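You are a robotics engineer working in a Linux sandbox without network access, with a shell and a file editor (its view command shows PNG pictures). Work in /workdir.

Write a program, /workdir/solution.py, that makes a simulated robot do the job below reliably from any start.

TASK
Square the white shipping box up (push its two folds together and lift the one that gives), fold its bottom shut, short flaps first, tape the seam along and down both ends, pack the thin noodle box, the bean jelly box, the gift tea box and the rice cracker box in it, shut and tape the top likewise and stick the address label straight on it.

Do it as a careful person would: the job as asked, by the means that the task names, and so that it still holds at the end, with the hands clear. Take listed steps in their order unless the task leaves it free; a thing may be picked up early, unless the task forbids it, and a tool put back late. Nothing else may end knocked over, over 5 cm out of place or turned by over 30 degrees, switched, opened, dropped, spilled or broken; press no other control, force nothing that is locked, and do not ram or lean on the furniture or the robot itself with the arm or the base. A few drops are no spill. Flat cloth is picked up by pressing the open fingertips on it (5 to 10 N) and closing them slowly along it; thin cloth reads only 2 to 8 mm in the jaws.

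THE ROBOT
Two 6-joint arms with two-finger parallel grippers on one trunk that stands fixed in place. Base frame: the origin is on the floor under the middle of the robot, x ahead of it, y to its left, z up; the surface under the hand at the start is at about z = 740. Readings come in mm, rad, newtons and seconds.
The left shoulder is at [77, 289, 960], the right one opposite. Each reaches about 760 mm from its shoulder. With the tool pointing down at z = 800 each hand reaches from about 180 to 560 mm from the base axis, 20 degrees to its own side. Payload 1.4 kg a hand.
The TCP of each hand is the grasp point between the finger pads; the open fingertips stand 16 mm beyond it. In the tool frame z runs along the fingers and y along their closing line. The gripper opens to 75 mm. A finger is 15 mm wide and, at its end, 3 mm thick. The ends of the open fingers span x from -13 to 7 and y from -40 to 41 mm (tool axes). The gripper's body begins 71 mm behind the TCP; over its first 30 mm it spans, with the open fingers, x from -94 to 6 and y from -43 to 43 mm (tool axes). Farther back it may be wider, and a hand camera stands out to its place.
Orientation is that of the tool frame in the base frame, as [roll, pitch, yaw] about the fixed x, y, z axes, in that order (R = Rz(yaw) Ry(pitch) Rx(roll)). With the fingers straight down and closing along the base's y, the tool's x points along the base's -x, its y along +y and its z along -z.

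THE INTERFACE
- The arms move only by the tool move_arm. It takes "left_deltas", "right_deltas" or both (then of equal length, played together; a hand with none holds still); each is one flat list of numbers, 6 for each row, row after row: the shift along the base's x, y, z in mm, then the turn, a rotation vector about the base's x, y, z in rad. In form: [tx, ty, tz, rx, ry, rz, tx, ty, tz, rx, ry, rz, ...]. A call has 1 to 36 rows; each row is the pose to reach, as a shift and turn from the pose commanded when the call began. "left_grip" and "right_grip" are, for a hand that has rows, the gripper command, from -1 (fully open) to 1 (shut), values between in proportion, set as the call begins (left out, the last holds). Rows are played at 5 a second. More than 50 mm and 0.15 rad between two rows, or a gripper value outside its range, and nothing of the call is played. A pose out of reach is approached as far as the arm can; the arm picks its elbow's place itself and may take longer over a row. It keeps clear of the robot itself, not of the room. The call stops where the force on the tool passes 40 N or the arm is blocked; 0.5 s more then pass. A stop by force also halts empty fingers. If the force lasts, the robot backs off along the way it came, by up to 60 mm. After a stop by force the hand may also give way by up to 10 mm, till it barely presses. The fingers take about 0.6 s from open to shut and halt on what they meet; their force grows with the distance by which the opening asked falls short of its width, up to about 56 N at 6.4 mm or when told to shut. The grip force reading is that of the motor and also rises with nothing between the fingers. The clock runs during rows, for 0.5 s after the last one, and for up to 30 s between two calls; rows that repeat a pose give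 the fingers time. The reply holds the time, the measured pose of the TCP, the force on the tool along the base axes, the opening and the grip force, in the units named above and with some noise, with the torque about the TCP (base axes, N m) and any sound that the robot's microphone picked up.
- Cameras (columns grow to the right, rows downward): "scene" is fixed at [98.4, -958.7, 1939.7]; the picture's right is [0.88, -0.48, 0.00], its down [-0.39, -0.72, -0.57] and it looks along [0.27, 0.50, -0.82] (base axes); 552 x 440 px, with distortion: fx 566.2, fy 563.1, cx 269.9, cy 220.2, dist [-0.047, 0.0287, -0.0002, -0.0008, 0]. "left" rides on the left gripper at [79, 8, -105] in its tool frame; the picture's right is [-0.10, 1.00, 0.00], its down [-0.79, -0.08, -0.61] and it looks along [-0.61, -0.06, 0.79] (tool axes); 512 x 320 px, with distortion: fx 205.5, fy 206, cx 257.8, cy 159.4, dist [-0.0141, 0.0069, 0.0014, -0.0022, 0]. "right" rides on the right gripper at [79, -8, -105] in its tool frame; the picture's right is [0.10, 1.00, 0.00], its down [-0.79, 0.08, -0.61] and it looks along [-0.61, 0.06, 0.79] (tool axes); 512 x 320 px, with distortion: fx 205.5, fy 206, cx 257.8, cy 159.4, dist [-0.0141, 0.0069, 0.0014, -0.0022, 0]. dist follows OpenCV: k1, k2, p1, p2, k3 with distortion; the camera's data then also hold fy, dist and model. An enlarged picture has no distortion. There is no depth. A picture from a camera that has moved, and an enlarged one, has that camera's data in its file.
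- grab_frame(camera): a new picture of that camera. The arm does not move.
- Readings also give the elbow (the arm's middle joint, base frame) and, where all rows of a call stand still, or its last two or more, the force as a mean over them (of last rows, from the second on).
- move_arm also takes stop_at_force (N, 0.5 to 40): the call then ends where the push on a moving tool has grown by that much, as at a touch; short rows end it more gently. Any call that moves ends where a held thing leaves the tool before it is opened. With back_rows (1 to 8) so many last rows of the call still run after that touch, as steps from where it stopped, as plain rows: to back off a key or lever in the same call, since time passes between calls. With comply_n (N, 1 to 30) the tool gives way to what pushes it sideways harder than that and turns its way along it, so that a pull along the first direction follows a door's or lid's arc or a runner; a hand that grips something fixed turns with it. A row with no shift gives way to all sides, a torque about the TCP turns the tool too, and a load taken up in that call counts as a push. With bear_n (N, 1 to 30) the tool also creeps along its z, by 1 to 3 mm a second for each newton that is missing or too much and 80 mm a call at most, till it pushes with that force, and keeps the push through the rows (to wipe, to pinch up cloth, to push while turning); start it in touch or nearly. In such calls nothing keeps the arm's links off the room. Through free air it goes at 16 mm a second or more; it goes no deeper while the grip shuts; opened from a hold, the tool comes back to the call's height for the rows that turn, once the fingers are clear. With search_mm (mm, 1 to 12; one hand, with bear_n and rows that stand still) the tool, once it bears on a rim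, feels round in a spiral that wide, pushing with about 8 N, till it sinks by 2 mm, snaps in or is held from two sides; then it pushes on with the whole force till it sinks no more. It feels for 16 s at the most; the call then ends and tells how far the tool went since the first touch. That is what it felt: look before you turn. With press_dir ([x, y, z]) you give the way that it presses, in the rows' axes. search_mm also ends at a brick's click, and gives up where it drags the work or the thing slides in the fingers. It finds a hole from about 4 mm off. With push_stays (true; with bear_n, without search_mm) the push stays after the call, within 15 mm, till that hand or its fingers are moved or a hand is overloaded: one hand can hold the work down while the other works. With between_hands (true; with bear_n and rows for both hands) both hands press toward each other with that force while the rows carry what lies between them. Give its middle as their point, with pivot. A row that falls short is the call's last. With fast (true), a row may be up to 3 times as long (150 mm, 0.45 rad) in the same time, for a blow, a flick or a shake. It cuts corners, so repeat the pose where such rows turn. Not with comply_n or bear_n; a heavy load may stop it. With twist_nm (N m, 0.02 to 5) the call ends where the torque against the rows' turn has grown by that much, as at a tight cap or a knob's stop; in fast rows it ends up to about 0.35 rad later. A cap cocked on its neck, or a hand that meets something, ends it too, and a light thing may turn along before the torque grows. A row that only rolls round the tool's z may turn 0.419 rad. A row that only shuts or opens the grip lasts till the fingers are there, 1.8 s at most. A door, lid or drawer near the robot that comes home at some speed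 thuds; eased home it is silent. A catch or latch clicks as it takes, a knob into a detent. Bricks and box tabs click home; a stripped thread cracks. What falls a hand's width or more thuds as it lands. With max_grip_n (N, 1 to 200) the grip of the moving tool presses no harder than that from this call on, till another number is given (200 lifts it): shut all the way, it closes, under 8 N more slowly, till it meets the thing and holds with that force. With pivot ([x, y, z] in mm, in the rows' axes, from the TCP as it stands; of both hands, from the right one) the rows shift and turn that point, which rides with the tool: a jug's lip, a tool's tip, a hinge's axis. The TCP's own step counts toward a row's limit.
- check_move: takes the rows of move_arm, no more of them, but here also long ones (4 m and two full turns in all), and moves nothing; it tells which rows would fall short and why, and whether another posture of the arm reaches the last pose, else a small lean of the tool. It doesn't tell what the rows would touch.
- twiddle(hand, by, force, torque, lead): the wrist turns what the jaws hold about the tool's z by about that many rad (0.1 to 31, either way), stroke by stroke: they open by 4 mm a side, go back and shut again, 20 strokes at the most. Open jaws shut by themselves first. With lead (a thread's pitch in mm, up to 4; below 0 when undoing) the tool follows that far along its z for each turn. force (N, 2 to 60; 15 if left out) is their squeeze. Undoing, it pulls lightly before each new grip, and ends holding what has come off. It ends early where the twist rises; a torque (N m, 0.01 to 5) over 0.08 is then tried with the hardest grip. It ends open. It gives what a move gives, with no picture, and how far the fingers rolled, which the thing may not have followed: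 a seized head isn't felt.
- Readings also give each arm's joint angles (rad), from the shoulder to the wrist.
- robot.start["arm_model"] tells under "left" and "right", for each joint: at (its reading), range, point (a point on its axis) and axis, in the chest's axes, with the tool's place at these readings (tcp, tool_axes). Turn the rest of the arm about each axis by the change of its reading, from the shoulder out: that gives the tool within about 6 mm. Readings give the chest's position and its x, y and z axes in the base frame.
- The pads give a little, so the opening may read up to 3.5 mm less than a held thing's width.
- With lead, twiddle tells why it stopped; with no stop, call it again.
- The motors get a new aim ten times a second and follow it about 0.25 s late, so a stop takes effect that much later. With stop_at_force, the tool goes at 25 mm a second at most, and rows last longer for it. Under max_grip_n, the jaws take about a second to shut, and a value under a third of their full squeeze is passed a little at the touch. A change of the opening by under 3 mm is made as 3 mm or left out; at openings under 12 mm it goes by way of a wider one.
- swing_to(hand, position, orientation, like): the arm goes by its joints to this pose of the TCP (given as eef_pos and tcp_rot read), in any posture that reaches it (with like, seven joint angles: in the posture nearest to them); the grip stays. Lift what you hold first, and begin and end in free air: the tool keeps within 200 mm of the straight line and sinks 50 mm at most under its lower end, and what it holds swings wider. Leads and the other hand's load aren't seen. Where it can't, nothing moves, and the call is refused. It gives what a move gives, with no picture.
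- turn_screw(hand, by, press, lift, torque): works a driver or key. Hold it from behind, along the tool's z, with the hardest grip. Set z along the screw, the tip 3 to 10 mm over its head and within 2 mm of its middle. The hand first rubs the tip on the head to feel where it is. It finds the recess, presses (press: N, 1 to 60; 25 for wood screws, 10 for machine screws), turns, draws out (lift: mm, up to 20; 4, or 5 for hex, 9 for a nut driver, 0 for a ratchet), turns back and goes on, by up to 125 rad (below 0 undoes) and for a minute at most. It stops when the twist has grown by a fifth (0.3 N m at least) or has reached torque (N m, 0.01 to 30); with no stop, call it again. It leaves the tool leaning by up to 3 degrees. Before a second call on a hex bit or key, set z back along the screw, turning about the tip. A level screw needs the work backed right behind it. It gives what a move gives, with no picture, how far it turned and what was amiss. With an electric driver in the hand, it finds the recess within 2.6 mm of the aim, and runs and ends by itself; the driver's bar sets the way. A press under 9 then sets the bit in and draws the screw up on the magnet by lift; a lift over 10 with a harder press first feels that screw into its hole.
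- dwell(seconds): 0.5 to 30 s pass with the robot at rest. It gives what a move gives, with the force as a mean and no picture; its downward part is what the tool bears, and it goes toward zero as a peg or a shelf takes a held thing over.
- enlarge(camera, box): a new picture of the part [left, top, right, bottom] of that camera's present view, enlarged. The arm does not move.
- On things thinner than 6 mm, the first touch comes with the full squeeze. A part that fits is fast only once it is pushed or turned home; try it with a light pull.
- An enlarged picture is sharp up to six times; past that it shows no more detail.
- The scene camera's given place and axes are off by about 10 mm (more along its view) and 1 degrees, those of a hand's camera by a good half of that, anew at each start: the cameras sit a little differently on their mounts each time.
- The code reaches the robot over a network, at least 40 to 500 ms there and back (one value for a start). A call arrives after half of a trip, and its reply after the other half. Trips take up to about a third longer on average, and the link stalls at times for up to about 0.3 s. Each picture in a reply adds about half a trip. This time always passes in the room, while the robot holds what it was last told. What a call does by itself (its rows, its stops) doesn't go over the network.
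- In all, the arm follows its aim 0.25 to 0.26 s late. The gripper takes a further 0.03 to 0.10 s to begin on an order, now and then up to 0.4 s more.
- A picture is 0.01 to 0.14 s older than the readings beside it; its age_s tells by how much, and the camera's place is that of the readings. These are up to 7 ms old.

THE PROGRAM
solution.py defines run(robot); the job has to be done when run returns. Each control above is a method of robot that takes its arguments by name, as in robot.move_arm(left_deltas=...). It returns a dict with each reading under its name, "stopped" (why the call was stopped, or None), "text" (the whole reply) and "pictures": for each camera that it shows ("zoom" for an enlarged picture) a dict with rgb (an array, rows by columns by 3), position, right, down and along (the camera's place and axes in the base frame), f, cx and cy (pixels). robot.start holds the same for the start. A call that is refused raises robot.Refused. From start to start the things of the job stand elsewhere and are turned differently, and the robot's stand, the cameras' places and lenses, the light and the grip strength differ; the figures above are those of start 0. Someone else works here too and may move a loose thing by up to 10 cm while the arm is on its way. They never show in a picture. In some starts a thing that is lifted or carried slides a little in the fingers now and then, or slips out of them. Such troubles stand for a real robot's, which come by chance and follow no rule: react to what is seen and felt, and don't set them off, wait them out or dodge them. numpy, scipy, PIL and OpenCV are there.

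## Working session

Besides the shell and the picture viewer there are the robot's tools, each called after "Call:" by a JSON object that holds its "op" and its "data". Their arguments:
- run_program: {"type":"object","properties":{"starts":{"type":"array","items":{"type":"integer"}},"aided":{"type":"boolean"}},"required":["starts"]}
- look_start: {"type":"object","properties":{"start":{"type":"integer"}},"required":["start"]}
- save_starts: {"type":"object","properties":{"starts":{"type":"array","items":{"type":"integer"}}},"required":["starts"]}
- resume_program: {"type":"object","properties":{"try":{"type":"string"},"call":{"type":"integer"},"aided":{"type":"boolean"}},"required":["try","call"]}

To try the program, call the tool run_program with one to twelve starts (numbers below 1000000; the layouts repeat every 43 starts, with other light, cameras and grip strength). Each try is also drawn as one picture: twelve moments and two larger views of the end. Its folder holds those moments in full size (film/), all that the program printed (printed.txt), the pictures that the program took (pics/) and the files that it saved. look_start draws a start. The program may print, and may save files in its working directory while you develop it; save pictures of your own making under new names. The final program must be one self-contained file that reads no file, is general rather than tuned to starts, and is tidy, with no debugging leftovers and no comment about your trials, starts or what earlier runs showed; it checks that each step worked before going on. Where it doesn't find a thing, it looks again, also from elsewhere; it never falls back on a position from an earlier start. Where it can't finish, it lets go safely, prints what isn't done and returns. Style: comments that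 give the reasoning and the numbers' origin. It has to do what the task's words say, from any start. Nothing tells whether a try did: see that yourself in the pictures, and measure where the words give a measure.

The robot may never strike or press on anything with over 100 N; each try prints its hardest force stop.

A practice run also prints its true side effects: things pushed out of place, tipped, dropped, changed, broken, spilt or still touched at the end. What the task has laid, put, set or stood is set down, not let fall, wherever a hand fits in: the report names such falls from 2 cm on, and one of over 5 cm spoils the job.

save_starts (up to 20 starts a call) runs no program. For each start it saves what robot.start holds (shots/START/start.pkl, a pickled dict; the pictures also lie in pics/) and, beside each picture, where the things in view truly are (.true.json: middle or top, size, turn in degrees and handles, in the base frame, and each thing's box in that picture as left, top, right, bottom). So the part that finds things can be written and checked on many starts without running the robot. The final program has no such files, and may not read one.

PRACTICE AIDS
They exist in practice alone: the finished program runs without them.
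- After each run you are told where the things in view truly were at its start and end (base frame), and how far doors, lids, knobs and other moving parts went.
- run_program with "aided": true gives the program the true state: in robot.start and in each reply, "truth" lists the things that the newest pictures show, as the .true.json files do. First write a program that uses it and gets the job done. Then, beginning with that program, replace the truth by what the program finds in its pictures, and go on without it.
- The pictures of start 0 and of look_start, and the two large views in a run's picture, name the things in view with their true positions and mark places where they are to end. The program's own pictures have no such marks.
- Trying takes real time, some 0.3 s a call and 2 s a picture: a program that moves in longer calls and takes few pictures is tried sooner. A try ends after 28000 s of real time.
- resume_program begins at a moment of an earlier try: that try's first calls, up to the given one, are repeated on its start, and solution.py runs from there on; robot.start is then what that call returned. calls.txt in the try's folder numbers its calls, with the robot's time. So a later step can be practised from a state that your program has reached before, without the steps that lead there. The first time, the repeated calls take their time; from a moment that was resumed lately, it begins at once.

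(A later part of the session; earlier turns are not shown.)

Call:
{"op": "run_program", "data": {"starts": [106,107,108,110,111,114,115,147,152,134,159,155], "aided": true}}

```text
start 106: the program ran to its end; ended at 1428 s after 787 calls; force stops 0; side effects: none; picture: runs/097_start106/film.png
truly, at the start (base frame, mm): white shipping box middle [390.0, -165.0, 742.0], turned -90.0 degrees; thin noodle box middle [480.0, 175.0, 754.0], turned -3.0 degrees; white shipping box inside top [345.0, -165.0, 828.0], turned -90.0 degrees; bean jelly box middle [333.0, 89.0, 755.0], turned -17.0 degrees; gift tea box middle [274.0, 177.0, 760.0], turned 15.0 degrees; rice cracker box middle [425.0, 243.0, 760.0], turned 1.0 degrees; address label middle [525.0, 50.0, 815.0], turned -90.0 degrees; white shipping box left bottom flap middle [300.0, -130.0, 749.0], turned to 0.0 degrees (shut 90.0, open 0.0); white shipping box front bottom flap middle [296.0, -165.0, 742.0], turned to 0.0 degrees (shut 90.0, open 0.0); white shipping box left wall middle [390.0, -130.0, 749.0], turned to 2.0 degrees (shut 90.0, open 0.0); white shipping box left top flap middle [480.0, -130.0, 749.0], turned to 0.0 degrees (shut 90.0, open 0.0); white shipping box back bottom flap middle [296.0, -335.0, 752.0], turned to 0.0 degrees (shut 90.0, open 0.0); white shipping box front top flap middle [484.0, -165.0, 742.0], turned to 0.0 degrees (shut 90.0, open 0.0); white shipping box back wall middle [390.0, -335.0, 752.0], turned to 178.0 degrees (shut 90.0, open 0.0); white shipping box right bottom flap middle [300.0, -370.0, 745.0], turned to -0.0 degrees (shut 90.0, open 0.0); label feeder middle [551.0, 50.0, 777.0], turned -90.0 degrees
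truly, at the end (base frame, mm): white shipping box middle [406.0, -341.0, 792.0], turned 176.0 degrees; address label middle [413.0, -213.0, 845.0], turned -94.0 degrees; blue tape gun middle [424.0, -598.0, 769.0], turned 10.0 degrees; white shipping box front top flap middle [408.0, -298.0, 843.0], turned to 90.1 degrees (shut 90.0, open 0.0); white shipping box right top flap middle [332.0, -249.0, 839.0], turned to 89.9 degrees (shut 90.0, open 0.0); white shipping box left top flap middle [489.0, -259.0, 839.0], turned to 89.9 degrees (shut 90.0, open 0.0); white shipping box front bottom flap middle [408.0, -298.0, 742.0], turned to 90.0 degrees (shut 90.0, open 0.0); white shipping box right wall middle [289.0, -246.0, 792.0], turned to 89.6 degrees (shut 90.0, open 0.0); white shipping box back top flap middle [413.0, -211.0, 843.0], turned to 90.1 degrees (shut 90.0, open 0.0); white shipping box left wall middle [532.0, -262.0, 792.0], turned to 89.6 degrees (shut 90.0, open 0.0)
truly, parts that move: white shipping box left bottom flap turns from 90 (shut) to 0 (open) degrees: 0 at the start, 0 to 100 on the way, 89.7 at the end; white shipping box front bottom flap turns from 90 (shut) to 0 (open) degrees: 0 at the start, 0 to 90.3 on the way, 90 at the end; white shipping box left wall turns from 90 (shut) to 0 (open) degrees: 2 at the start, 2 to 135 on the way, 89.6 at the end; white shipping box left top flap turns from 90 (shut) to 0 (open) degrees: 0 at the start, 0 to 98 on the way, 89.9 at the end; white shipping box back bottom flap turns from 90 (shut) to 0 (open) degrees: 0 at the start, 0 to 90.3 on the way, 90 at the end; white shipping box front top flap turns from 90 (shut) to 0 (open) degrees: 0 at the start, -1 to 90.3 on the way, 90.1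 at the end; white shipping box back wall turns from 90 (shut) to 0 (open) degrees: 178 at the start, 45 to 178 on the way, 90.4 at the end; white shipping box right bottom flap turns from 90 (shut) to 0 (open) degrees: -0 at the start, -0.3 to 105.3 on the way, 89.7 at the end

start 107: the program ran to its end; ended at 1725 s after 858 calls; force stops 0; side effects: none; picture: runs/097_start107/film.png
truly, at the start (base frame, mm): white shipping box middle [471.0, -205.0, 742.0], turned -100.0 degrees; thin noodle box middle [567.0, 239.0, 754.0], turned -142.0 degrees; white shipping box inside top [427.0, -197.0, 828.0], turned -100.0 degrees; bean jelly box middle [544.0, 57.0, 755.0], turned 74.0 degrees; gift tea box middle [406.0, 72.0, 760.0], turned -60.0 degrees; rice cracker box middle [422.0, 270.0, 760.0], turned -156.0 degrees; address label middle [659.0, -7.0, 815.0], turned -60.0 degrees; white shipping box left bottom flap middle [389.0, -154.0, 749.0], turned to 0.0 degrees (shut 90.0, open 0.0); white shipping box front bottom flap middle [379.0, -188.0, 742.0], turned to 0.0 degrees (shut 90.0, open 0.0); white shipping box left wall middle [477.0, -170.0, 749.0], turned to 2.0 degrees (shut 90.0, open 0.0); white shipping box back bottom flap middle [349.0, -356.0, 752.0], turned to 0.0 degrees (shut 90.0, open 0.0); white shipping box right bottom flap middle [347.0, -391.0, 745.0], turned to -0.0 degrees (shut 90.0, open 0.0); white shipping box left top flap middle [566.0, -186.0, 749.0], turned to 0.0 degrees (shut 90.0, open 0.0); white shipping box back wall middle [442.0, -372.0, 752.0], turned to 178.0 degrees (shut 90.0, open 0.0); white shipping box front top flap middle [564.0, -221.0, 742.0], turned to 0.0 degrees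 (shut 90.0, open 0.0); white shipping box right wall middle [435.0, -407.0, 745.0], turned to 2.0 degrees (shut 90.0, open 0.0)
truly, at the end (base frame, mm): white shipping box middle [447.0, -318.0, 792.0], turned 177.0 degrees; address label middle [450.0, -190.0, 845.0], turned -91.0 degrees; white shipping box front top flap middle [450.0, -274.0, 843.0], turned to 90.1 degrees (shut 90.0, open 0.0); white shipping box right top flap middle [371.0, -225.0, 839.0], turned to 89.8 degrees (shut 90.0, open 0.0); blue tape gun middle [624.0, -598.0, 769.0], turned -1.0 degrees; white shipping box right wall middle [328.0, -223.0, 792.0], turned to 87.7 degrees (shut 90.0, open 0.0); white shipping box left top flap middle [528.0, -237.0, 839.0], turned to 89.8 degrees (shut 90.0, open 0.0); white shipping box front bottom flap middle [450.0, -274.0, 742.0], turned to 90.0 degrees (shut 90.0, open 0.0); white shipping box back top flap middle [449.0, -187.0, 843.0], turned to 90.1 degrees (shut 90.0, open 0.0)
truly, parts that move: white shipping box left bottom flap turns from 90 (shut) to 0 (open) degrees: 0 at the start, 0 to 96.1 on the way, 89.7 at the end; white shipping box front bottom flap turns from 90 (shut) to 0 (open) degrees: 0 at the start, -0.4 to 90.3 on the way, 90 at the end; white shipping box left wall turns from 90 (shut) to 0 (open) degrees: 2 at the start, 2 to 135 on the way, 87.7 at the end; white shipping box back bottom flap turns from 90 (shut) to 0 (open) degrees: 0 at the start, 0 to 90.3 on the way, 90 at the end; white shipping box right bottom flap turns from 90 (shut) to 0 (open) degrees: -0 at the start, -0 to 105.4 on the way, 89.7 at the end; white shipping box left top flap turns from 90 (shut) to 0 (open) degrees: 0 at the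 start, 0 to 97.8 on the way, 89.8 at the end; white shipping box back wall turns from 90 (shut) to 0 (open) degrees: 178 at the start, 45 to 178 on the way, 92.3 at the end; white shipping box front top flap turns from 90 (shut) to 0 (open) degrees: 0 at the start, -1.2 to 90.3 on the way, 90.1 at the end
Trouble with taping the bottom: stopped in row 5 (right hand): the held thing left the tool; the commanded pose is now the measured one

start 108: the program ran to its end; ended at 1439 s after 793 calls; force stops 0; side effects: none; picture: runs/097_start108/film.png
truly, at the start (base frame, mm): white shipping box middle [455.0, -108.0, 742.0], turned -108.0 degrees; thin noodle box middle [574.0, 308.0, 754.0], turned 16.0 degrees; white shipping box inside top [413.0, -94.0, 828.0], turned -108.0 degrees; bean jelly box middle [437.0, 125.0, 755.0], turned 88.0 degrees; gift tea box middle [327.0, 128.0, 760.0], turned 124.0 degrees; rice cracker box middle [332.0, 266.0, 760.0], turned -62.0 degrees; address label middle [585.0, 133.0, 815.0], turned -81.0 degrees; white shipping box front bottom flap middle [366.0, -79.0, 742.0], turned to 0.0 degrees (shut 90.0, open 0.0); white shipping box left bottom flap middle [381.0, -47.0, 749.0], turned to 0.0 degrees (shut 90.0, open 0.0); white shipping box back bottom flap middle [313.0, -241.0, 752.0], turned to 0.0 degrees (shut 90.0, open 0.0); white shipping box left wall middle [466.0, -75.0, 749.0], turned to 2.0 degrees (shut 90.0, open 0.0); white shipping box right bottom flap middle [306.0, -275.0, 745.0], turned to -0.0 degrees (shut 90.0, open 0.0); white shipping box back wall middle [403.0, -270.0, 752.0], turned to 178.0 degrees (shut 90.0, open 0.0); white shipping box right wall middle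 [392.0, -303.0, 745.0], turned to 2.0 degrees (shut 90.0, open 0.0); white shipping box left top flap middle [552.0, -103.0, 749.0], turned to 0.0 degrees (shut 90.0, open 0.0); white shipping box front top flap middle [544.0, -137.0, 742.0], turned to 0.0 degrees (shut 90.0, open 0.0)
truly, at the end (base frame, mm): white shipping box middle [391.0, -322.0, 792.0], turned 176.0 degrees; address label middle [399.0, -193.0, 845.0], turned -94.0 degrees; blue tape gun middle [533.0, -514.0, 769.0], turned -6.0 degrees; white shipping box front top flap middle [394.0, -279.0, 843.0], turned to 90.1 degrees (shut 90.0, open 0.0); white shipping box right top flap middle [318.0, -230.0, 839.0], turned to 89.9 degrees (shut 90.0, open 0.0); white shipping box left top flap middle [475.0, -241.0, 839.0], turned to 89.9 degrees (shut 90.0, open 0.0); white shipping box front bottom flap middle [394.0, -279.0, 742.0], turned to 90.0 degrees (shut 90.0, open 0.0); white shipping box right wall middle [275.0, -228.0, 792.0], turned to 89.7 degrees (shut 90.0, open 0.0); white shipping box back top flap middle [399.0, -192.0, 843.0], turned to 90.2 degrees (shut 90.0, open 0.0)
truly, parts that move: white shipping box front bottom flap turns from 90 (shut) to 0 (open) degrees: 0 at the start, 0 to 90.3 on the way, 90 at the end; white shipping box left bottom flap turns from 90 (shut) to 0 (open) degrees: 0 at the start, 0 to 96.7 on the way, 89.7 at the end; white shipping box back bottom flap turns from 90 (shut) to 0 (open) degrees: 0 at the start, -0.6 to 90.3 on the way, 90 at the end; white shipping box left wall turns from 90 (shut) to 0 (open) degrees: 2 at the start, 2 to 135 on the way, 89.7 at the end; white shipping box right bottom flap turns from 90 (shut) to 0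 (open) degrees: -0 at the start, -0 to 105.5 on the way, 89.7 at the end; white shipping box back wall turns from 90 (shut) to 0 (open) degrees: 178 at the start, 45 to 178 on the way, 90.3 at the end; white shipping box right wall turns from 90 (shut) to 0 (open) degrees: 2 at the start, 2 to 135 on the way, 89.7 at the end; white shipping box left top flap turns from 90 (shut) to 0 (open) degrees: 0 at the start, 0 to 104.1 on the way, 89.9 at the end

start 110: the program ran to its end; ended at 1414 s after 743 calls; force stops 0; side effects: none; picture: runs/097_start110/film.png
truly, at the start (base frame, mm): white shipping box middle [407.0, -221.0, 742.0], turned -83.0 degrees; thin noodle box middle [564.0, 145.0, 754.0], turned -97.0 degrees; white shipping box inside top [362.0, -227.0, 828.0], turned -83.0 degrees; bean jelly box middle [335.0, -33.0, 755.0], turned -3.0 degrees; gift tea box middle [302.0, 74.0, 760.0], turned 16.0 degrees; rice cracker box middle [421.0, 221.0, 760.0], turned -29.0 degrees; address label middle [564.0, -46.0, 815.0], turned -72.0 degrees; white shipping box left bottom flap middle [313.0, -198.0, 749.0], turned to 0.0 degrees (shut 90.0, open 0.0); white shipping box front bottom flap middle [313.0, -233.0, 742.0], turned to 0.0 degrees (shut 90.0, open 0.0); white shipping box left wall middle [402.0, -186.0, 749.0], turned to 2.0 degrees (shut 90.0, open 0.0); white shipping box back bottom flap middle [335.0, -402.0, 752.0], turned to 0.0 degrees (shut 90.0, open 0.0); white shipping box back wall middle [428.0, -390.0, 752.0], turned to 178.0 degrees (shut 90.0, open 0.0); white shipping box left top flap middle [491.0, -175.0, 749.0], turned to 0.0 degrees (shut 90.0, open 0.0); white shipping box front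 top flap middle [500.0, -209.0, 742.0], turned to 0.0 degrees (shut 90.0, open 0.0); white shipping box back top flap middle [521.0, -378.0, 752.0], turned to 0.0 degrees (shut 90.0, open 0.0); label feeder middle [588.0, -38.0, 777.0], turned -72.0 degrees
truly, at the end (base frame, mm): white shipping box middle [394.0, -370.0, 792.0], turned 176.0 degrees; address label middle [408.0, -245.0, 845.0], turned -94.0 degrees; blue tape gun middle [407.0, -608.0, 769.0], turned 9.0 degrees; white shipping box front top flap middle [397.0, -326.0, 843.0], turned to 90.1 degrees (shut 90.0, open 0.0); white shipping box right top flap middle [321.0, -277.0, 839.0], turned to 89.9 degrees (shut 90.0, open 0.0); white shipping box left top flap middle [478.0, -289.0, 839.0], turned to 89.9 degrees (shut 90.0, open 0.0); white shipping box back top flap middle [402.0, -239.0, 843.0], turned to 90.1 degrees (shut 90.0, open 0.0); white shipping box front bottom flap middle [397.0, -326.0, 742.0], turned to 90.0 degrees (shut 90.0, open 0.0); white shipping box right wall middle [278.0, -274.0, 792.0], turned to 89.5 degrees (shut 90.0, open 0.0); white shipping box left wall middle [521.0, -291.0, 792.0], turned to 89.5 degrees (shut 90.0, open 0.0); white shipping box back bottom flap middle [402.0, -239.0, 742.0], turned to 90.0 degrees (shut 90.0, open 0.0)
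truly, parts that move: white shipping box left bottom flap turns from 90 (shut) to 0 (open) degrees: 0 at the start, 0 to 105.1 on the way, 89.7 at the end; white shipping box front bottom flap turns from 90 (shut) to 0 (open) degrees: 0 at the start, 0 to 90.3 on the way, 90 at the end; white shipping box left wall turns from 90 (shut) to 0 (open) degrees: 2 at the start, 2 to 135 on the way, 89.5 at the end; white shipping box back bottom flap turns from 90 (shut) to 0 (open) degrees: 0 at the start, 0 to 90.3 on the way, 90 at the end; white shipping box back wall turns from 90 (shut) to 0 (open) degrees: 178 at the start, 45 to 178 on the way, 90.5 at the end; white shipping box left top flap turns from 90 (shut) to 0 (open) degrees: 0 at the start, 0 to 103.9 on the way, 89.9 at the end; white shipping box front top flap turns from 90 (shut) to 0 (open) degrees: 0 at the start, -0.9 to 90.3 on the way, 90.1 at the end; white shipping box back top flap turns from 90 (shut) to 0 (open) degrees: 0 at the start, -0.3 to 90.3 on the way, 90.1 at the end

start 111: the program ran to its end; ended at 1907 s after 899 calls; force stops 0; side effects: none; picture: runs/097_start111/film.png
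truly, at the start (base frame, mm): white shipping box middle [320.0, -81.0, 742.0], turned -98.0 degrees; thin noodle box middle [488.0, 352.0, 754.0], turned -53.0 degrees; white shipping box inside top [276.0, -75.0, 828.0], turned -98.0 degrees; bean jelly box middle [316.0, 107.0, 755.0], turned -164.0 degrees; gift tea box middle [302.0, 198.0, 760.0], turned 1.0 degrees; rice cracker box middle [297.0, 326.0, 760.0], turned -79.0 degrees; address label middle [466.0, 151.0, 815.0], turned -79.0 degrees; white shipping box left bottom flap middle [236.0, -33.0, 749.0], turned to 0.0 degrees (shut 90.0, open 0.0); white shipping box left wall middle [325.0, -46.0, 749.0], turned to 2.0 degrees (shut 90.0, open 0.0); white shipping box front bottom flap middle [227.0, -67.0, 742.0], turned to 0.0 degrees (shut 90.0, open 0.0); label feeder middle [491.0, 156.0, 777.0], turned -79.0 degrees; white shipping box left top flap middle [414.0, -60.0, 749.0], turned to 0.0 degrees (shut 90.0, open 0.0); white shipping box front top flap middle [413.0, -95.0, 742.0], turned to 0.0 degrees (shut 90.0, open 0.0); white shipping box back bottom flap middle [202.0, -235.0, 752.0], turned to 0.0 degrees (shut 90.0, open 0.0); white shipping box back wall middle [295.0, -249.0, 752.0], turned to 178.0 degrees (shut 90.0, open 0.0); white shipping box right wall middle [290.0, -284.0, 745.0], turned to 2.0 degrees (shut 90.0, open 0.0)
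truly, at the end (base frame, mm): white shipping box middle [384.0, -324.0, 792.0], turned 174.0 degrees; address label middle [397.0, -192.0, 845.0], turned -97.0 degrees; blue tape gun middle [358.0, -542.0, 769.0], turned -4.0 degrees; white shipping box front top flap middle [388.0, -281.0, 843.0], turned to 90.1 degrees (shut 90.0, open 0.0); white shipping box right top flap middle [314.0, -229.0, 839.0], turned to 89.9 degrees (shut 90.0, open 0.0); white shipping box left top flap middle [471.0, -245.0, 839.0], turned to 89.9 degrees (shut 90.0, open 0.0); label feeder middle [491.0, 156.0, 777.0], turned -79.0 degrees; white shipping box front bottom flap middle [388.0, -281.0, 742.0], turned to 90.0 degrees (shut 90.0, open 0.0); white shipping box back top flap middle [397.0, -194.0, 843.0], turned to 90.2 degrees (shut 90.0, open 0.0); white shipping box right wall middle [271.0, -225.0, 792.0], turned to 89.7 degrees (shut 90.0, open 0.0); white shipping box left wall middle [514.0, -250.0, 792.0], turned to 89.7 degrees (shut 90.0, open 0.0)
truly, parts that move: white shipping box left bottom flap turns from 90 (shut) to 0 (open) degrees: 0 at the start, 0 to 104.3 on the way, 89.7 at the end; white shipping box left wall turns from 90 (shut) to 0 (open) degrees: 2 at the start, 2 to 135 on the way, 89.7 at the end; white shipping box front bottom flap turns from 90 (shut) to 0 (open) degrees: 0 at the start, 0 to 90.3 on the way, 90 at the end; white shipping box left top flap turns from 90 (shut) to 0 (open) degrees: 0 at the start, 0 to 104.2 on the way, 89.9 at the end; white shipping box front top flap turns from 90 (shut) to 0 (open) degrees: 0 at the start, -10.9 to 90.3 on the way, 90.1 at the end; white shipping box back bottom flap turns from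 90 (shut) to 0 (open) degrees: 0 at the start, 0 to 90.3 on the way, 90 at the end; white shipping box back wall turns from 90 (shut) to 0 (open) degrees: 178 at the start, 45 to 178 on the way, 90.3 at the end; white shipping box right wall turns from 90 (shut) to 0 (open) degrees: 2 at the start, 2 to 135 on the way, 89.7 at the end
Trouble with taping the bottom: stopped in row 7 (right hand): the held thing left the tool; the commanded pose is now the measured one

start 114: the program ran to its end; ended at 1584 s after 599 calls; force stops 0; side effects: none; picture: runs/097_start114/film.png
truly, at the start (base frame, mm): white shipping box middle [390.0, -115.0, 742.0], turned -90.0 degrees; thin noodle box middle [516.0, 310.0, 754.0], turned -70.0 degrees; white shipping box inside top [345.0, -115.0, 828.0], turned -90.0 degrees; bean jelly box middle [433.0, 125.0, 755.0], turned -82.0 degrees; gift tea box middle [327.0, 159.0, 760.0], turned -170.0 degrees; rice cracker box middle [310.0, 273.0, 760.0], turned 141.0 degrees; address label middle [525.0, 100.0, 815.0], turned -90.0 degrees; white shipping box left bottom flap middle [300.0, -80.0, 749.0], turned to 0.0 degrees (shut 90.0, open 0.0); white shipping box front bottom flap middle [296.0, -115.0, 742.0], turned to 0.0 degrees (shut 90.0, open 0.0); white shipping box left wall middle [390.0, -80.0, 749.0], turned to 2.0 degrees (shut 90.0, open 0.0); white shipping box left top flap middle [480.0, -80.0, 749.0], turned to 0.0 degrees (shut 90.0, open 0.0); white shipping box back bottom flap middle [296.0, -285.0, 752.0], turned to 0.0 degrees (shut 90.0, open 0.0); white shipping box front top flap middle [484.0, -115.0, 742.0], turned to 0.0 degrees (shut 90.0, open 0.0); white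 shipping box back wall middle [390.0, -285.0, 752.0], turned to 178.0 degrees (shut 90.0, open 0.0); white shipping box right bottom flap middle [300.0, -320.0, 745.0], turned to -0.0 degrees (shut 90.0, open 0.0); white shipping box right wall middle [390.0, -320.0, 745.0], turned to 2.0 degrees (shut 90.0, open 0.0)
truly, at the end (base frame, mm): white shipping box middle [365.0, -237.0, 876.0], turned -85.0 degrees; thin noodle box middle [516.0, 310.0, 754.0], turned -70.0 degrees; white shipping box inside top [451.0, -229.0, 921.0], turned -85.0 degrees; bean jelly box middle [433.0, 125.0, 755.0], turned -82.0 degrees; gift tea box middle [327.0, 159.0, 760.0], turned -170.0 degrees; rice cracker box middle [310.0, 273.0, 760.0], turned 141.0 degrees; address label middle [525.0, 100.0, 815.0], turned -90.0 degrees; white shipping box right wall middle [462.0, -351.0, 876.0], turned to 89.9 degrees (shut 90.0, open 0.0); white shipping box right bottom flap middle [458.0, -308.0, 928.0], turned to 83.9 degrees (shut 90.0, open 0.0); blue tape gun middle [303.0, -706.0, 769.0], turned 4.0 degrees; white shipping box front bottom flap middle [382.0, -235.0, 967.0], turned to 23.8 degrees (shut 90.0, open 0.0); white shipping box right top flap middle [461.0, -351.0, 787.0], turned to -0.0 degrees (shut 90.0, open 0.0); white shipping box back bottom flap middle [530.0, -223.0, 970.0], turned to 9.6 degrees (shut 90.0, open 0.0); white shipping box front top flap middle [365.0, -237.0, 783.0], turned to 0.4 degrees (shut 90.0, open 0.0); white shipping box back wall middle [538.0, -222.0, 876.0], turned to 90.1 degrees (shut 90.0, open 0.0); white shipping box left bottom flap middle [444.0, -151.0, 928.0], turned to 83.8 degrees (shut 90.0, open 0.0)
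truly, parts that move: white shipping box left bottom flap turns from 90 (shut) to 0 (open) degrees: 0 at the start, 0 to 94.5 on the way, 83.8 at the end; white shipping box front bottom flap turns from 90 (shut) to 0 (open) degrees: 0 at the start, -0.6 to 64 on the way, 23.8 at the end; white shipping box left wall turns from 90 (shut) to 0 (open) degrees: 2 at the start, 2 to 135 on the way, 89.9 at the end; white shipping box left top flap turns from 90 (shut) to 0 (open) degrees: 0 at the start, 0 to 3.4 on the way, 1.1 at the end; white shipping box back bottom flap turns from 90 (shut) to 0 (open) degrees: 0 at the start, -1.5 to 29.2 on the way, 9.6 at the end; white shipping box front top flap turns from 90 (shut) to 0 (open) degrees: 0 at the start, -6.8 to 1.5 on the way, 0.4 at the end; white shipping box back wall turns from 90 (shut) to 0 (open) degrees: 178 at the start, 45 to 178 on the way, 90.1 at the end; white shipping box right bottom flap turns from 90 (shut) to 0 (open) degrees: -0 at the start, -0.1 to 109.2 on the way, 83.9 at the end
Trouble with folding the bottom shut: the long flaps do not fold over the short ones
Trouble with folding the bottom shut: the long flaps do not fold over the short ones
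Trouble with folding the bottom shut: the long flaps do not fold over the short ones
Trouble with folding the bottom shut: the long flaps do not fold over the short ones

start 115: the program ran to its end; ended at 1913 s after 978 calls; force stops 0; side effects: none; picture: runs/097_start115/film.png
truly, at the start (base frame, mm): white shipping box middle [331.0, -180.0, 742.0], turned -79.0 degrees; thin noodle box middle [453.0, 251.0, 754.0], turned -153.0 degrees; white shipping box inside top [287.0, -189.0, 828.0], turned -79.0 degrees; bean jelly box middle [442.0, 10.0, 755.0], turned -176.0 degrees; gift tea box middle [441.0, 101.0, 760.0], turned 28.0 degrees; rice cracker box middle [296.0, 210.0, 760.0], turned -162.0 degrees; address label middle [560.0, 65.0, 815.0], turned -88.0 degrees; white shipping box left wall middle [324.0, -146.0, 749.0], turned to 2.0 degrees (shut 90.0, open 0.0); white shipping box left bottom flap middle [236.0, -163.0, 749.0], turned to 0.0 degrees (shut 90.0, open 0.0); white shipping box front bottom flap middle [239.0, -198.0, 742.0], turned to 0.0 degrees (shut 90.0, open 0.0); white shipping box left top flap middle [413.0, -129.0, 749.0], turned to 0.0 degrees (shut 90.0, open 0.0); white shipping box front top flap middle [423.0, -163.0, 742.0], turned to 0.0 degrees (shut 90.0, open 0.0); white shipping box back wall middle [363.0, -347.0, 752.0], turned to 178.0 degrees (shut 90.0, open 0.0); label feeder middle [586.0, 66.0, 777.0], turned -88.0 degrees; white shipping box back bottom flap middle [270.0, -365.0, 752.0], turned to 0.0 degrees (shut 90.0, open 0.0); white shipping box back top flap middle [455.0, -330.0, 752.0], turned to 0.0 degrees (shut 90.0, open 0.0)
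truly, at the end (base frame, mm): white shipping box middle [406.0, -322.0, 792.0], turned 176.0 degrees; address label middle [413.0, -195.0, 845.0], turned -94.0 degrees; blue tape gun middle [423.0, -564.0, 769.0], turned -8.0 degrees; white shipping box front top flap middle [409.0, -279.0, 843.0], turned to 90.1 degrees (shut 90.0, open 0.0); white shipping box right top flap middle [333.0, -229.0, 839.0], turned to 89.9 degrees (shut 90.0, open 0.0); white shipping box left top flap middle [490.0, -242.0, 839.0], turned to 89.9 degrees (shut 90.0, open 0.0); white shipping box front bottom flap middle [409.0, -279.0, 742.0], turned to 90.0 degrees (shut 90.0, open 0.0); white shipping box right wall middle [290.0, -226.0, 792.0], turned to 89.5 degrees (shut 90.0, open 0.0); white shipping box back top flap middle [414.0, -192.0, 843.0], turned to 90.1 degrees (shut 90.0, open 0.0); white shipping box left wall middle [533.0, -244.0, 792.0], turned to 89.5 degrees (shut 90.0, open 0.0)
truly, parts that move: white shipping box left wall turns from 90 (shut) to 0 (open) degrees: 2 at the start, 2 to 135 on the way, 89.5 at the end; white shipping box left bottom flap turns from 90 (shut) to 0 (open) degrees: 0 at the start, 0 to 95 on the way, 89.7 at the end; white shipping box front bottom flap turns from 90 (shut) to 0 (open) degrees: 0 at the start, -0.4 to 90.3 on the way, 90 at the end; white shipping box left top flap turns from 90 (shut) to 0 (open) degrees: 0 at the start, 0 to 104.1 on the way, 89.9 at the end; white shipping box front top flap turns from 90 (shut) to 0 (open) degrees: 0 at the start, -9.5 to 90.3 on the way, 90.1 at the end; white shipping box back wall turns from 90 (shut) to 0 (open) degrees: 178 at the start, 45 to 178 on the way, 90.5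 at the end; white shipping box back bottom flap turns from 90 (shut) to 0 (open) degrees: 0 at the start, -0.1 to 90.3 on the way, 90 at the end; white shipping box back top flap turns from 90 (shut) to 0 (open) degrees: 0 at the start, 0 to 90.3 on the way, 90.1 at the end
Trouble with packing: stopped in row 7 (right hand): the held thing left the tool; the commanded pose is now the measured one
Trouble with taping the top: stopped in row 5 (right hand): the held thing left the tool; the commanded pose is now the measured one

start 147: the program ran to its end; ended at 1426 s after 786 calls; force stops 0; side effects: none; picture: runs/097_start147/film.png
truly, at the start (base frame, mm): white shipping box middle [419.0, -82.0, 742.0], turned -101.0 degrees; thin noodle box middle [472.0, 221.0, 754.0], turned -5.0 degrees; white shipping box inside top [375.0, -74.0, 828.0], turned -101.0 degrees; bean jelly box middle [417.0, 124.0, 755.0], turned -26.0 degrees; gift tea box middle [291.0, 204.0, 760.0], turned -107.0 degrees; rice cracker box middle [422.0, 320.0, 760.0], turned -172.0 degrees; address label middle [561.0, 116.0, 815.0], turned -90.0 degrees; white shipping box left bottom flap middle [337.0, -31.0, 749.0], turned to 0.0 degrees (shut 90.0, open 0.0); white shipping box front bottom flap middle [327.0, -64.0, 742.0], turned to 0.0 degrees (shut 90.0, open 0.0); white shipping box left wall middle [425.0, -47.0, 749.0], turned to 2.0 degrees (shut 90.0, open 0.0); white shipping box back bottom flap middle [295.0, -231.0, 752.0], turned to 0.0 degrees (shut 90.0, open 0.0); white shipping box right bottom flap middle [292.0, -266.0, 745.0], turned to -0.0 degrees (shut 90.0, open 0.0); white shipping box back wall middle [387.0, -249.0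, 752.0], turned to 178.0 degrees (shut 90.0, open 0.0); label feeder middle [587.0, 116.0, 777.0], turned -90.0 degrees; white shipping box left top flap middle [514.0, -64.0, 749.0], turned to 0.0 degrees (shut 90.0, open 0.0); white shipping box front top flap middle [511.0, -100.0, 742.0], turned to 0.0 degrees (shut 90.0, open 0.0)
truly, at the end (base frame, mm): white shipping box middle [408.0, -321.0, 792.0], turned 178.0 degrees; address label middle [414.0, -189.0, 845.0], turned -91.0 degrees; blue tape gun middle [444.0, -543.0, 769.0], turned 28.0 degrees; white shipping box front top flap middle [410.0, -278.0, 843.0], turned to 90.1 degrees (shut 90.0, open 0.0); white shipping box right top flap middle [332.0, -230.0, 839.0], turned to 89.9 degrees (shut 90.0, open 0.0); white shipping box left top flap middle [490.0, -238.0, 839.0], turned to 89.9 degrees (shut 90.0, open 0.0); white shipping box front bottom flap middle [410.0, -278.0, 742.0], turned to 90.0 degrees (shut 90.0, open 0.0); white shipping box right wall middle [289.0, -229.0, 792.0], turned to 89.4 degrees (shut 90.0, open 0.0); white shipping box back top flap middle [412.0, -190.0, 843.0], turned to 90.1 degrees (shut 90.0, open 0.0); white shipping box left wall middle [533.0, -239.0, 792.0], turned to 89.4 degrees (shut 90.0, open 0.0)
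truly, parts that move: white shipping box left bottom flap turns from 90 (shut) to 0 (open) degrees: 0 at the start, 0 to 96.5 on the way, 89.7 at the end; white shipping box front bottom flap turns from 90 (shut) to 0 (open) degrees: 0 at the start, -0.3 to 90.3 on the way, 90 at the end; white shipping box left wall turns from 90 (shut) to 0 (open) degrees: 2 at the start, 2 to 135 on the way, 89.4 at the end; white shipping box back bottom flap turns from 90 (shut) to 0 (open) degrees: 0 at the start, 0 to 90.3 on the way, 90 at the end; white shipping box right bottom flap turns from 90 (shut) to 0 (open) degrees: -0 at the start, -0.4 to 105.4 on the way, 89.7 at the end; white shipping box back wall turns from 90 (shut) to 0 (open) degrees: 178 at the start, 45 to 178 on the way, 90.6 at the end; white shipping box left top flap turns from 90 (shut) to 0 (open) degrees: 0 at the start, 0 to 104 on the way, 89.9 at the end; white shipping box front top flap turns from 90 (shut) to 0 (open) degrees: 0 at the start, -0.5 to 90.3 on the way, 90.1 at the end

start 152: the program ran to its end; ended at 1649 s after 804 calls; force stops 0; side effects: none; picture: runs/097_start152/film.png
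truly, at the start (base frame, mm): thin noodle box middle [496.0, 188.0, 754.0], turned 54.0 degrees; white shipping box inside top [345.0, -215.0, 828.0], turned -90.0 degrees; bean jelly box middle [314.0, 222.0, 755.0], turned -149.0 degrees; gift tea box middle [320.0, 48.0, 760.0], turned -2.0 degrees; rice cracker box middle [315.0, 130.0, 760.0], turned 1.0 degrees; address label middle [525.0, 0.0, 815.0], turned -90.0 degrees; white shipping box left bottom flap middle [300.0, -180.0, 749.0], turned to 0.0 degrees (shut 90.0, open 0.0); white shipping box front bottom flap middle [296.0, -215.0, 742.0], turned to 0.0 degrees (shut 90.0, open 0.0); white shipping box left wall middle [390.0, -180.0, 749.0], turned to 2.0 degrees (shut 90.0, open 0.0); white shipping box left top flap middle [480.0, -180.0, 749.0], turned to 0.0 degrees (shut 90.0, open 0.0); white shipping box front top flap middle [484.0, -215.0, 742.0], turned to 0.0 degrees (shut 90.0, open 0.0); white shipping box back bottom flap middle [296.0, -385.0, 752.0], turned to 0.0 degrees (shut 90.0, open 0.0); white shipping box back wall middle [390.0, -385.0, 752.0], turned to 178.0 degrees (shut 90.0, open 0.0); white shipping box right bottom flap middle [300.0, -420.0, 745.0], turned to -0.0 degrees (shut 90.0, open 0.0); label feeder middle [551.0, 0.0, 777.0], turned -90.0 degrees; white shipping box right wall middle [390.0, -420.0, 745.0], turned to 2.0 degrees (shut 90.0, open 0.0)
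truly, at the end (base frame, mm): white shipping box middle [383.0, -332.0, 792.0], turned 173.0 degrees; address label middle [400.0, -202.0, 845.0], turned -96.0 degrees; blue tape gun middle [424.0, -649.0, 769.0], turned 10.0 degrees; white shipping box front top flap middle [388.0, -289.0, 843.0], turned to 90.1 degrees (shut 90.0, open 0.0); white shipping box right top flap middle [315.0, -236.0, 839.0], turned to 89.9 degrees (shut 90.0, open 0.0); white shipping box left top flap middle [471.0, -256.0, 839.0], turned to 89.9 degrees (shut 90.0, open 0.0); white shipping box back top flap middle [397.0, -203.0, 843.0], turned to 90.1 degrees (shut 90.0, open 0.0); white shipping box right wall middle [272.0, -231.0, 792.0], turned to 89.4 degrees (shut 90.0, open 0.0); white shipping box left wall middle [514.0, -261.0, 792.0], turned to 89.4 degrees (shut 90.0, open 0.0)
truly, parts that move: white shipping box left bottom flap turns from 90 (shut) to 0 (open) degrees: 0 at the start, 0 to 103.7 on the way, 89.7 at the end; white shipping box front bottom flap turns from 90 (shut) to 0 (open) degrees: 0 at the start, -0.4 to 90.3 on the way, 90 at the end; white shipping box left wall turns from 90 (shut) to 0 (open) degrees: 2 at the start, 2 to 135 on the way, 89.4 at the end; white shipping box left top flap turns from 90 (shut) to 0 (open) degrees: 0 at the start, 0 to 104 on the way, 89.9 at the end; white shipping box front top flap turns from 90 (shut) to 0 (open) degrees: 0 at the start, -1.7 to 90.3 on the way, 90.1 at the end; white shipping box back bottom flap turns from 90 (shut) to 0 (open) degrees: 0 at the start, 0 to 90.3 on the way, 90 at the end; white shipping box back wall turns from 90 (shut) to 0 (open) degrees: 178 at the start, 45 to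 178 on the way, 90.6 at the end; white shipping box right bottom flap turns from 90 (shut) to 0 (open) degrees: -0 at the start, -0 to 105 on the way, 89.7 at the end
Trouble with packing: stopped in row 3 (left hand): the held thing left the tool; the commanded pose is now the measured one

start 134: the program ran to its end; ended at 1508 s after 795 calls; force stops 0; side effects: none; picture: runs/097_start134/film.png
truly, at the start (base frame, mm): white shipping box middle [432.0, -212.0, 742.0], turned -91.0 degrees; thin noodle box middle [676.0, 191.0, 754.0], turned -104.0 degrees; white shipping box inside top [387.0, -211.0, 828.0], turned -91.0 degrees; bean jelly box middle [446.0, 11.0, 755.0], turned -48.0 degrees; gift tea box middle [560.0, 198.0, 760.0], turned -123.0 degrees; rice cracker box middle [419.0, 204.0, 760.0], turned 93.0 degrees; address label middle [641.0, 10.0, 815.0], turned -116.0 degrees; white shipping box left bottom flap middle [343.0, -174.0, 749.0], turned to 0.0 degrees (shut 90.0, open 0.0); white shipping box front bottom flap middle [338.0, -209.0, 742.0], turned to 0.0 degrees (shut 90.0, open 0.0); white shipping box left wall middle [433.0, -177.0, 749.0], turned to 2.0 degrees (shut 90.0, open 0.0); white shipping box back bottom flap middle [334.0, -379.0, 752.0], turned to 0.0 degrees (shut 90.0, open 0.0); white shipping box left top flap middle [523.0, -179.0, 749.0], turned to 0.0 degrees (shut 90.0, open 0.0); white shipping box back wall middle [428.0, -381.0, 752.0], turned to 178.0 degrees (shut 90.0, open 0.0); white shipping box front top flap middle [526.0, -214.0, 742.0], turned to 0.0 degrees (shut 90.0, open 0.0); white shipping box back top flap middle [521.0, -384.0, 752.0], turned to 0.0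 degrees (shut 90.0, open 0.0)
truly, at the end (base frame, mm): white shipping box middle [425.0, -336.0, 792.0], turned 176.0 degrees; address label middle [436.0, -208.0, 845.0], turned -95.0 degrees; white shipping box front top flap middle [428.0, -293.0, 843.0], turned to 90.1 degrees (shut 90.0, open 0.0); blue tape gun middle [550.0, -684.0, 769.0], turned 4.0 degrees; white shipping box right top flap middle [352.0, -243.0, 839.0], turned to 89.8 degrees (shut 90.0, open 0.0); white shipping box left top flap middle [509.0, -256.0, 839.0], turned to 89.8 degrees (shut 90.0, open 0.0); white shipping box right wall middle [309.0, -240.0, 792.0], turned to 89.3 degrees (shut 90.0, open 0.0); white shipping box front bottom flap middle [428.0, -293.0, 742.0], turned to 90.0 degrees (shut 90.0, open 0.0); white shipping box back top flap middle [433.0, -206.0, 843.0], turned to 90.1 degrees (shut 90.0, open 0.0)
truly, parts that move: white shipping box left bottom flap turns from 90 (shut) to 0 (open) degrees: 0 at the start, 0 to 94.4 on the way, 89.7 at the end; white shipping box front bottom flap turns from 90 (shut) to 0 (open) degrees: 0 at the start, 0 to 90.3 on the way, 90 at the end; white shipping box left wall turns from 90 (shut) to 0 (open) degrees: 2 at the start, 2 to 135 on the way, 89.3 at the end; white shipping box back bottom flap turns from 90 (shut) to 0 (open) degrees: 0 at the start, -0.3 to 90.3 on the way, 90 at the end; white shipping box left top flap turns from 90 (shut) to 0 (open) degrees: 0 at the start, 0 to 103.9 on the way, 89.8 at the end; white shipping box back wall turns from 90 (shut) to 0 (open) degrees: 178 at the start, 45 to 178 on the way, 90.7 at the end; white shipping box front top flap turns from 90 (shut) to 0 (open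) degrees: 0 at the start, -0.8 to 90.3 on the way, 90.1 at the end; white shipping box back top flap turns from 90 (shut) to 0 (open) degrees: 0 at the start, -0.2 to 90.3 on the way, 90.1 at the end

start 159: the program ran to its end; ended at 1963 s after 1016 calls; force stops 0; side effects: none; picture: runs/097_start159/film.png
truly, at the start (base frame, mm): thin noodle box middle [712.0, 140.0, 754.0], turned -147.0 degrees; white shipping box inside top [377.0, -248.0, 828.0], turned -72.0 degrees; bean jelly box middle [491.0, -43.0, 755.0], turned 10.0 degrees; gift tea box middle [528.0, 63.0, 760.0], turned -2.0 degrees; rice cracker box middle [405.0, 92.0, 760.0], turned 128.0 degrees; address label middle [675.0, -4.0, 815.0], turned -118.0 degrees; white shipping box left bottom flap middle [323.0, -229.0, 749.0], turned to 0.0 degrees (shut 90.0, open 0.0); white shipping box front bottom flap middle [330.0, -263.0, 742.0], turned to 0.0 degrees (shut 90.0, open 0.0); white shipping box left wall middle [408.0, -200.0, 749.0], turned to 2.0 degrees (shut 90.0, open 0.0); white shipping box left top flap middle [494.0, -172.0, 749.0], turned to 0.0 degrees (shut 90.0, open 0.0); white shipping box front top flap middle [508.0, -204.0, 742.0], turned to 0.0 degrees (shut 90.0, open 0.0); white shipping box back bottom flap middle [384.0, -425.0, 752.0], turned to 0.0 degrees (shut 90.0, open 0.0); white shipping box back wall middle [473.0, -395.0, 752.0], turned to 178.0 degrees (shut 90.0, open 0.0); white shipping box right bottom flap middle [398.0, -457.0, 745.0], turned to -0.0 degrees (shut 90.0, open 0.0); white shipping box right wall middle [484.0, -429.0, 745.0], turned to 2.0 degrees (shut 90.0, open 0.0); white shipping box back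 top flap middle [562.0, -366.0, 752.0], turned to 0.0 degrees (shut 90.0, open 0.0)
truly, at the end (base frame, mm): white shipping box middle [425.0, -340.0, 792.0], turned 172.0 degrees; address label middle [446.0, -207.0, 845.0], turned -98.0 degrees; white shipping box front top flap middle [431.0, -297.0, 843.0], turned to 90.1 degrees (shut 90.0, open 0.0); blue tape gun middle [562.0, -666.0, 769.0], turned 10.0 degrees; white shipping box right top flap middle [358.0, -243.0, 839.0], turned to 89.9 degrees (shut 90.0, open 0.0); white shipping box left top flap middle [514.0, -265.0, 839.0], turned to 89.9 degrees (shut 90.0, open 0.0); white shipping box front bottom flap middle [431.0, -297.0, 742.0], turned to 90.0 degrees (shut 90.0, open 0.0); white shipping box right wall middle [316.0, -237.0, 792.0], turned to 89.3 degrees (shut 90.0, open 0.0); white shipping box back top flap middle [441.0, -210.0, 843.0], turned to 90.1 degrees (shut 90.0, open 0.0)
truly, parts that move: white shipping box left bottom flap turns from 90 (shut) to 0 (open) degrees: 0 at the start, 0 to 96.4 on the way, 89.7 at the end; white shipping box front bottom flap turns from 90 (shut) to 0 (open) degrees: 0 at the start, 0 to 90.3 on the way, 90 at the end; white shipping box left wall turns from 90 (shut) to 0 (open) degrees: 2 at the start, 2 to 135 on the way, 89.3 at the end; white shipping box left top flap turns from 90 (shut) to 0 (open) degrees: 0 at the start, 0 to 104.1 on the way, 89.9 at the end; white shipping box front top flap turns from 90 (shut) to 0 (open) degrees: 0 at the start, -1.1 to 90.3 on the way, 90.1 at the end; white shipping box back bottom flap turns from 90 (shut) to 0 (open) degrees: 0 at the start, 0 to 90.3 on the way, 90 at the end; white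 shipping box back wall turns from 90 (shut) to 0 (open) degrees: 178 at the start, 45 to 178 on the way, 90.7 at the end; white shipping box right bottom flap turns from 90 (shut) to 0 (open) degrees: -0 at the start, -0.1 to 105.8 on the way, 89.9 at the end
Trouble with taping the bottom: stopped in row 7 (right hand): the held thing left the tool; the commanded pose is now the measured one
Trouble with packing: stopped in row 4 (left hand): the held thing left the tool; the commanded pose is now the measured one
Trouble with packing: stopped in row 5 (left hand): the held thing left the tool; the commanded pose is now the measured one

start 155: the program ran to its end; ended at 1445 s after 777 calls; force stops 0; side effects: none; picture: runs/097_start155/film.png
truly, at the start (base frame, mm): white shipping box middle [349.0, -147.0, 742.0], turned -3.0 degrees; thin noodle box middle [465.0, 255.0, 754.0], turned 27.0 degrees; white shipping box inside top [347.0, -192.0, 828.0], turned -3.0 degrees; bean jelly box middle [357.0, 22.0, 755.0], turned -2.0 degrees; gift tea box middle [393.0, 117.0, 760.0], turned -81.0 degrees; rice cracker box middle [284.0, 122.0, 760.0], turned -1.0 degrees; address label middle [506.0, 58.0, 815.0], turned -87.0 degrees; white shipping box left wall middle [314.0, -145.0, 749.0], turned to 2.0 degrees (shut 90.0, open 0.0); white shipping box left bottom flap middle [310.0, -235.0, 749.0], turned to 0.0 degrees (shut 90.0, open 0.0); white shipping box front bottom flap middle [345.0, -241.0, 742.0], turned to 0.0 degrees (shut 90.0, open 0.0); white shipping box left top flap middle [319.0, -56.0, 749.0], turned to 0.0 degrees (shut 90.0, open 0.0); white shipping box front top flap middle [354.0, -53.0, 742.0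], turned to 0.0 degrees (shut 90.0, open 0.0); white shipping box back wall middle [519.0, -155.0, 752.0], turned to 178.0 degrees (shut 90.0, open 0.0); white shipping box back bottom flap middle [515.0, -249.0, 752.0], turned to 0.0 degrees (shut 90.0, open 0.0); label feeder middle [532.0, 59.0, 777.0], turned -87.0 degrees; white shipping box back top flap middle [524.0, -61.0, 752.0], turned to 0.0 degrees (shut 90.0, open 0.0)
truly, at the end (base frame, mm): white shipping box middle [415.0, -324.0, 792.0], turned 176.0 degrees; address label middle [425.0, -195.0, 845.0], turned -93.0 degrees; white shipping box front top flap middle [418.0, -280.0, 843.0], turned to 90.1 degrees (shut 90.0, open 0.0); blue tape gun middle [542.0, -611.0, 769.0], turned -3.0 degrees; white shipping box right top flap middle [341.0, -231.0, 839.0], turned to 89.8 degrees (shut 90.0, open 0.0); white shipping box left top flap middle [498.0, -242.0, 839.0], turned to 89.8 degrees (shut 90.0, open 0.0); white shipping box front bottom flap middle [418.0, -280.0, 742.0], turned to 90.0 degrees (shut 90.0, open 0.0); white shipping box right wall middle [298.0, -229.0, 792.0], turned to 89.3 degrees (shut 90.0, open 0.0); white shipping box back top flap middle [421.0, -193.0, 843.0], turned to 90.1 degrees (shut 90.0, open 0.0); white shipping box left wall middle [541.0, -244.0, 792.0], turned to 89.3 degrees (shut 90.0, open 0.0)
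truly, parts that move: white shipping box left wall turns from 90 (shut) to 0 (open) degrees: 2 at the start, 2 to 135 on the way, 89.3 at the end; white shipping box left bottom flap turns from 90 (shut) to 0 (open) degrees: 0 at the start, 0 to 99.7 on the way, 89.7 at the end; white shipping box front bottom flap turns from 90 (shut) to 0 (open) degrees: 0 at the start, -0.9 to 90.3 on the way, 90 at the end; white shipping box left top flap turns from 90 (shut) to 0 (open) degrees: 0 at the start, 0 to 103.9 on the way, 89.8 at the end; white shipping box front top flap turns from 90 (shut) to 0 (open) degrees: 0 at the start, -1 to 90.3 on the way, 90.1 at the end; white shipping box back wall turns from 90 (shut) to 0 (open) degrees: 178 at the start, 45 to 178 on the way, 90.7 at the end; white shipping box back bottom flap turns from 90 (shut) to 0 (open) degrees: 0 at the start, -0.6 to 90.3 on the way, 90 at the end; white shipping box back top flap turns from 90 (shut) to 0 (open) degrees: 0 at the start, -0.7 to 90.3 on the way, 90.1 at the end
```

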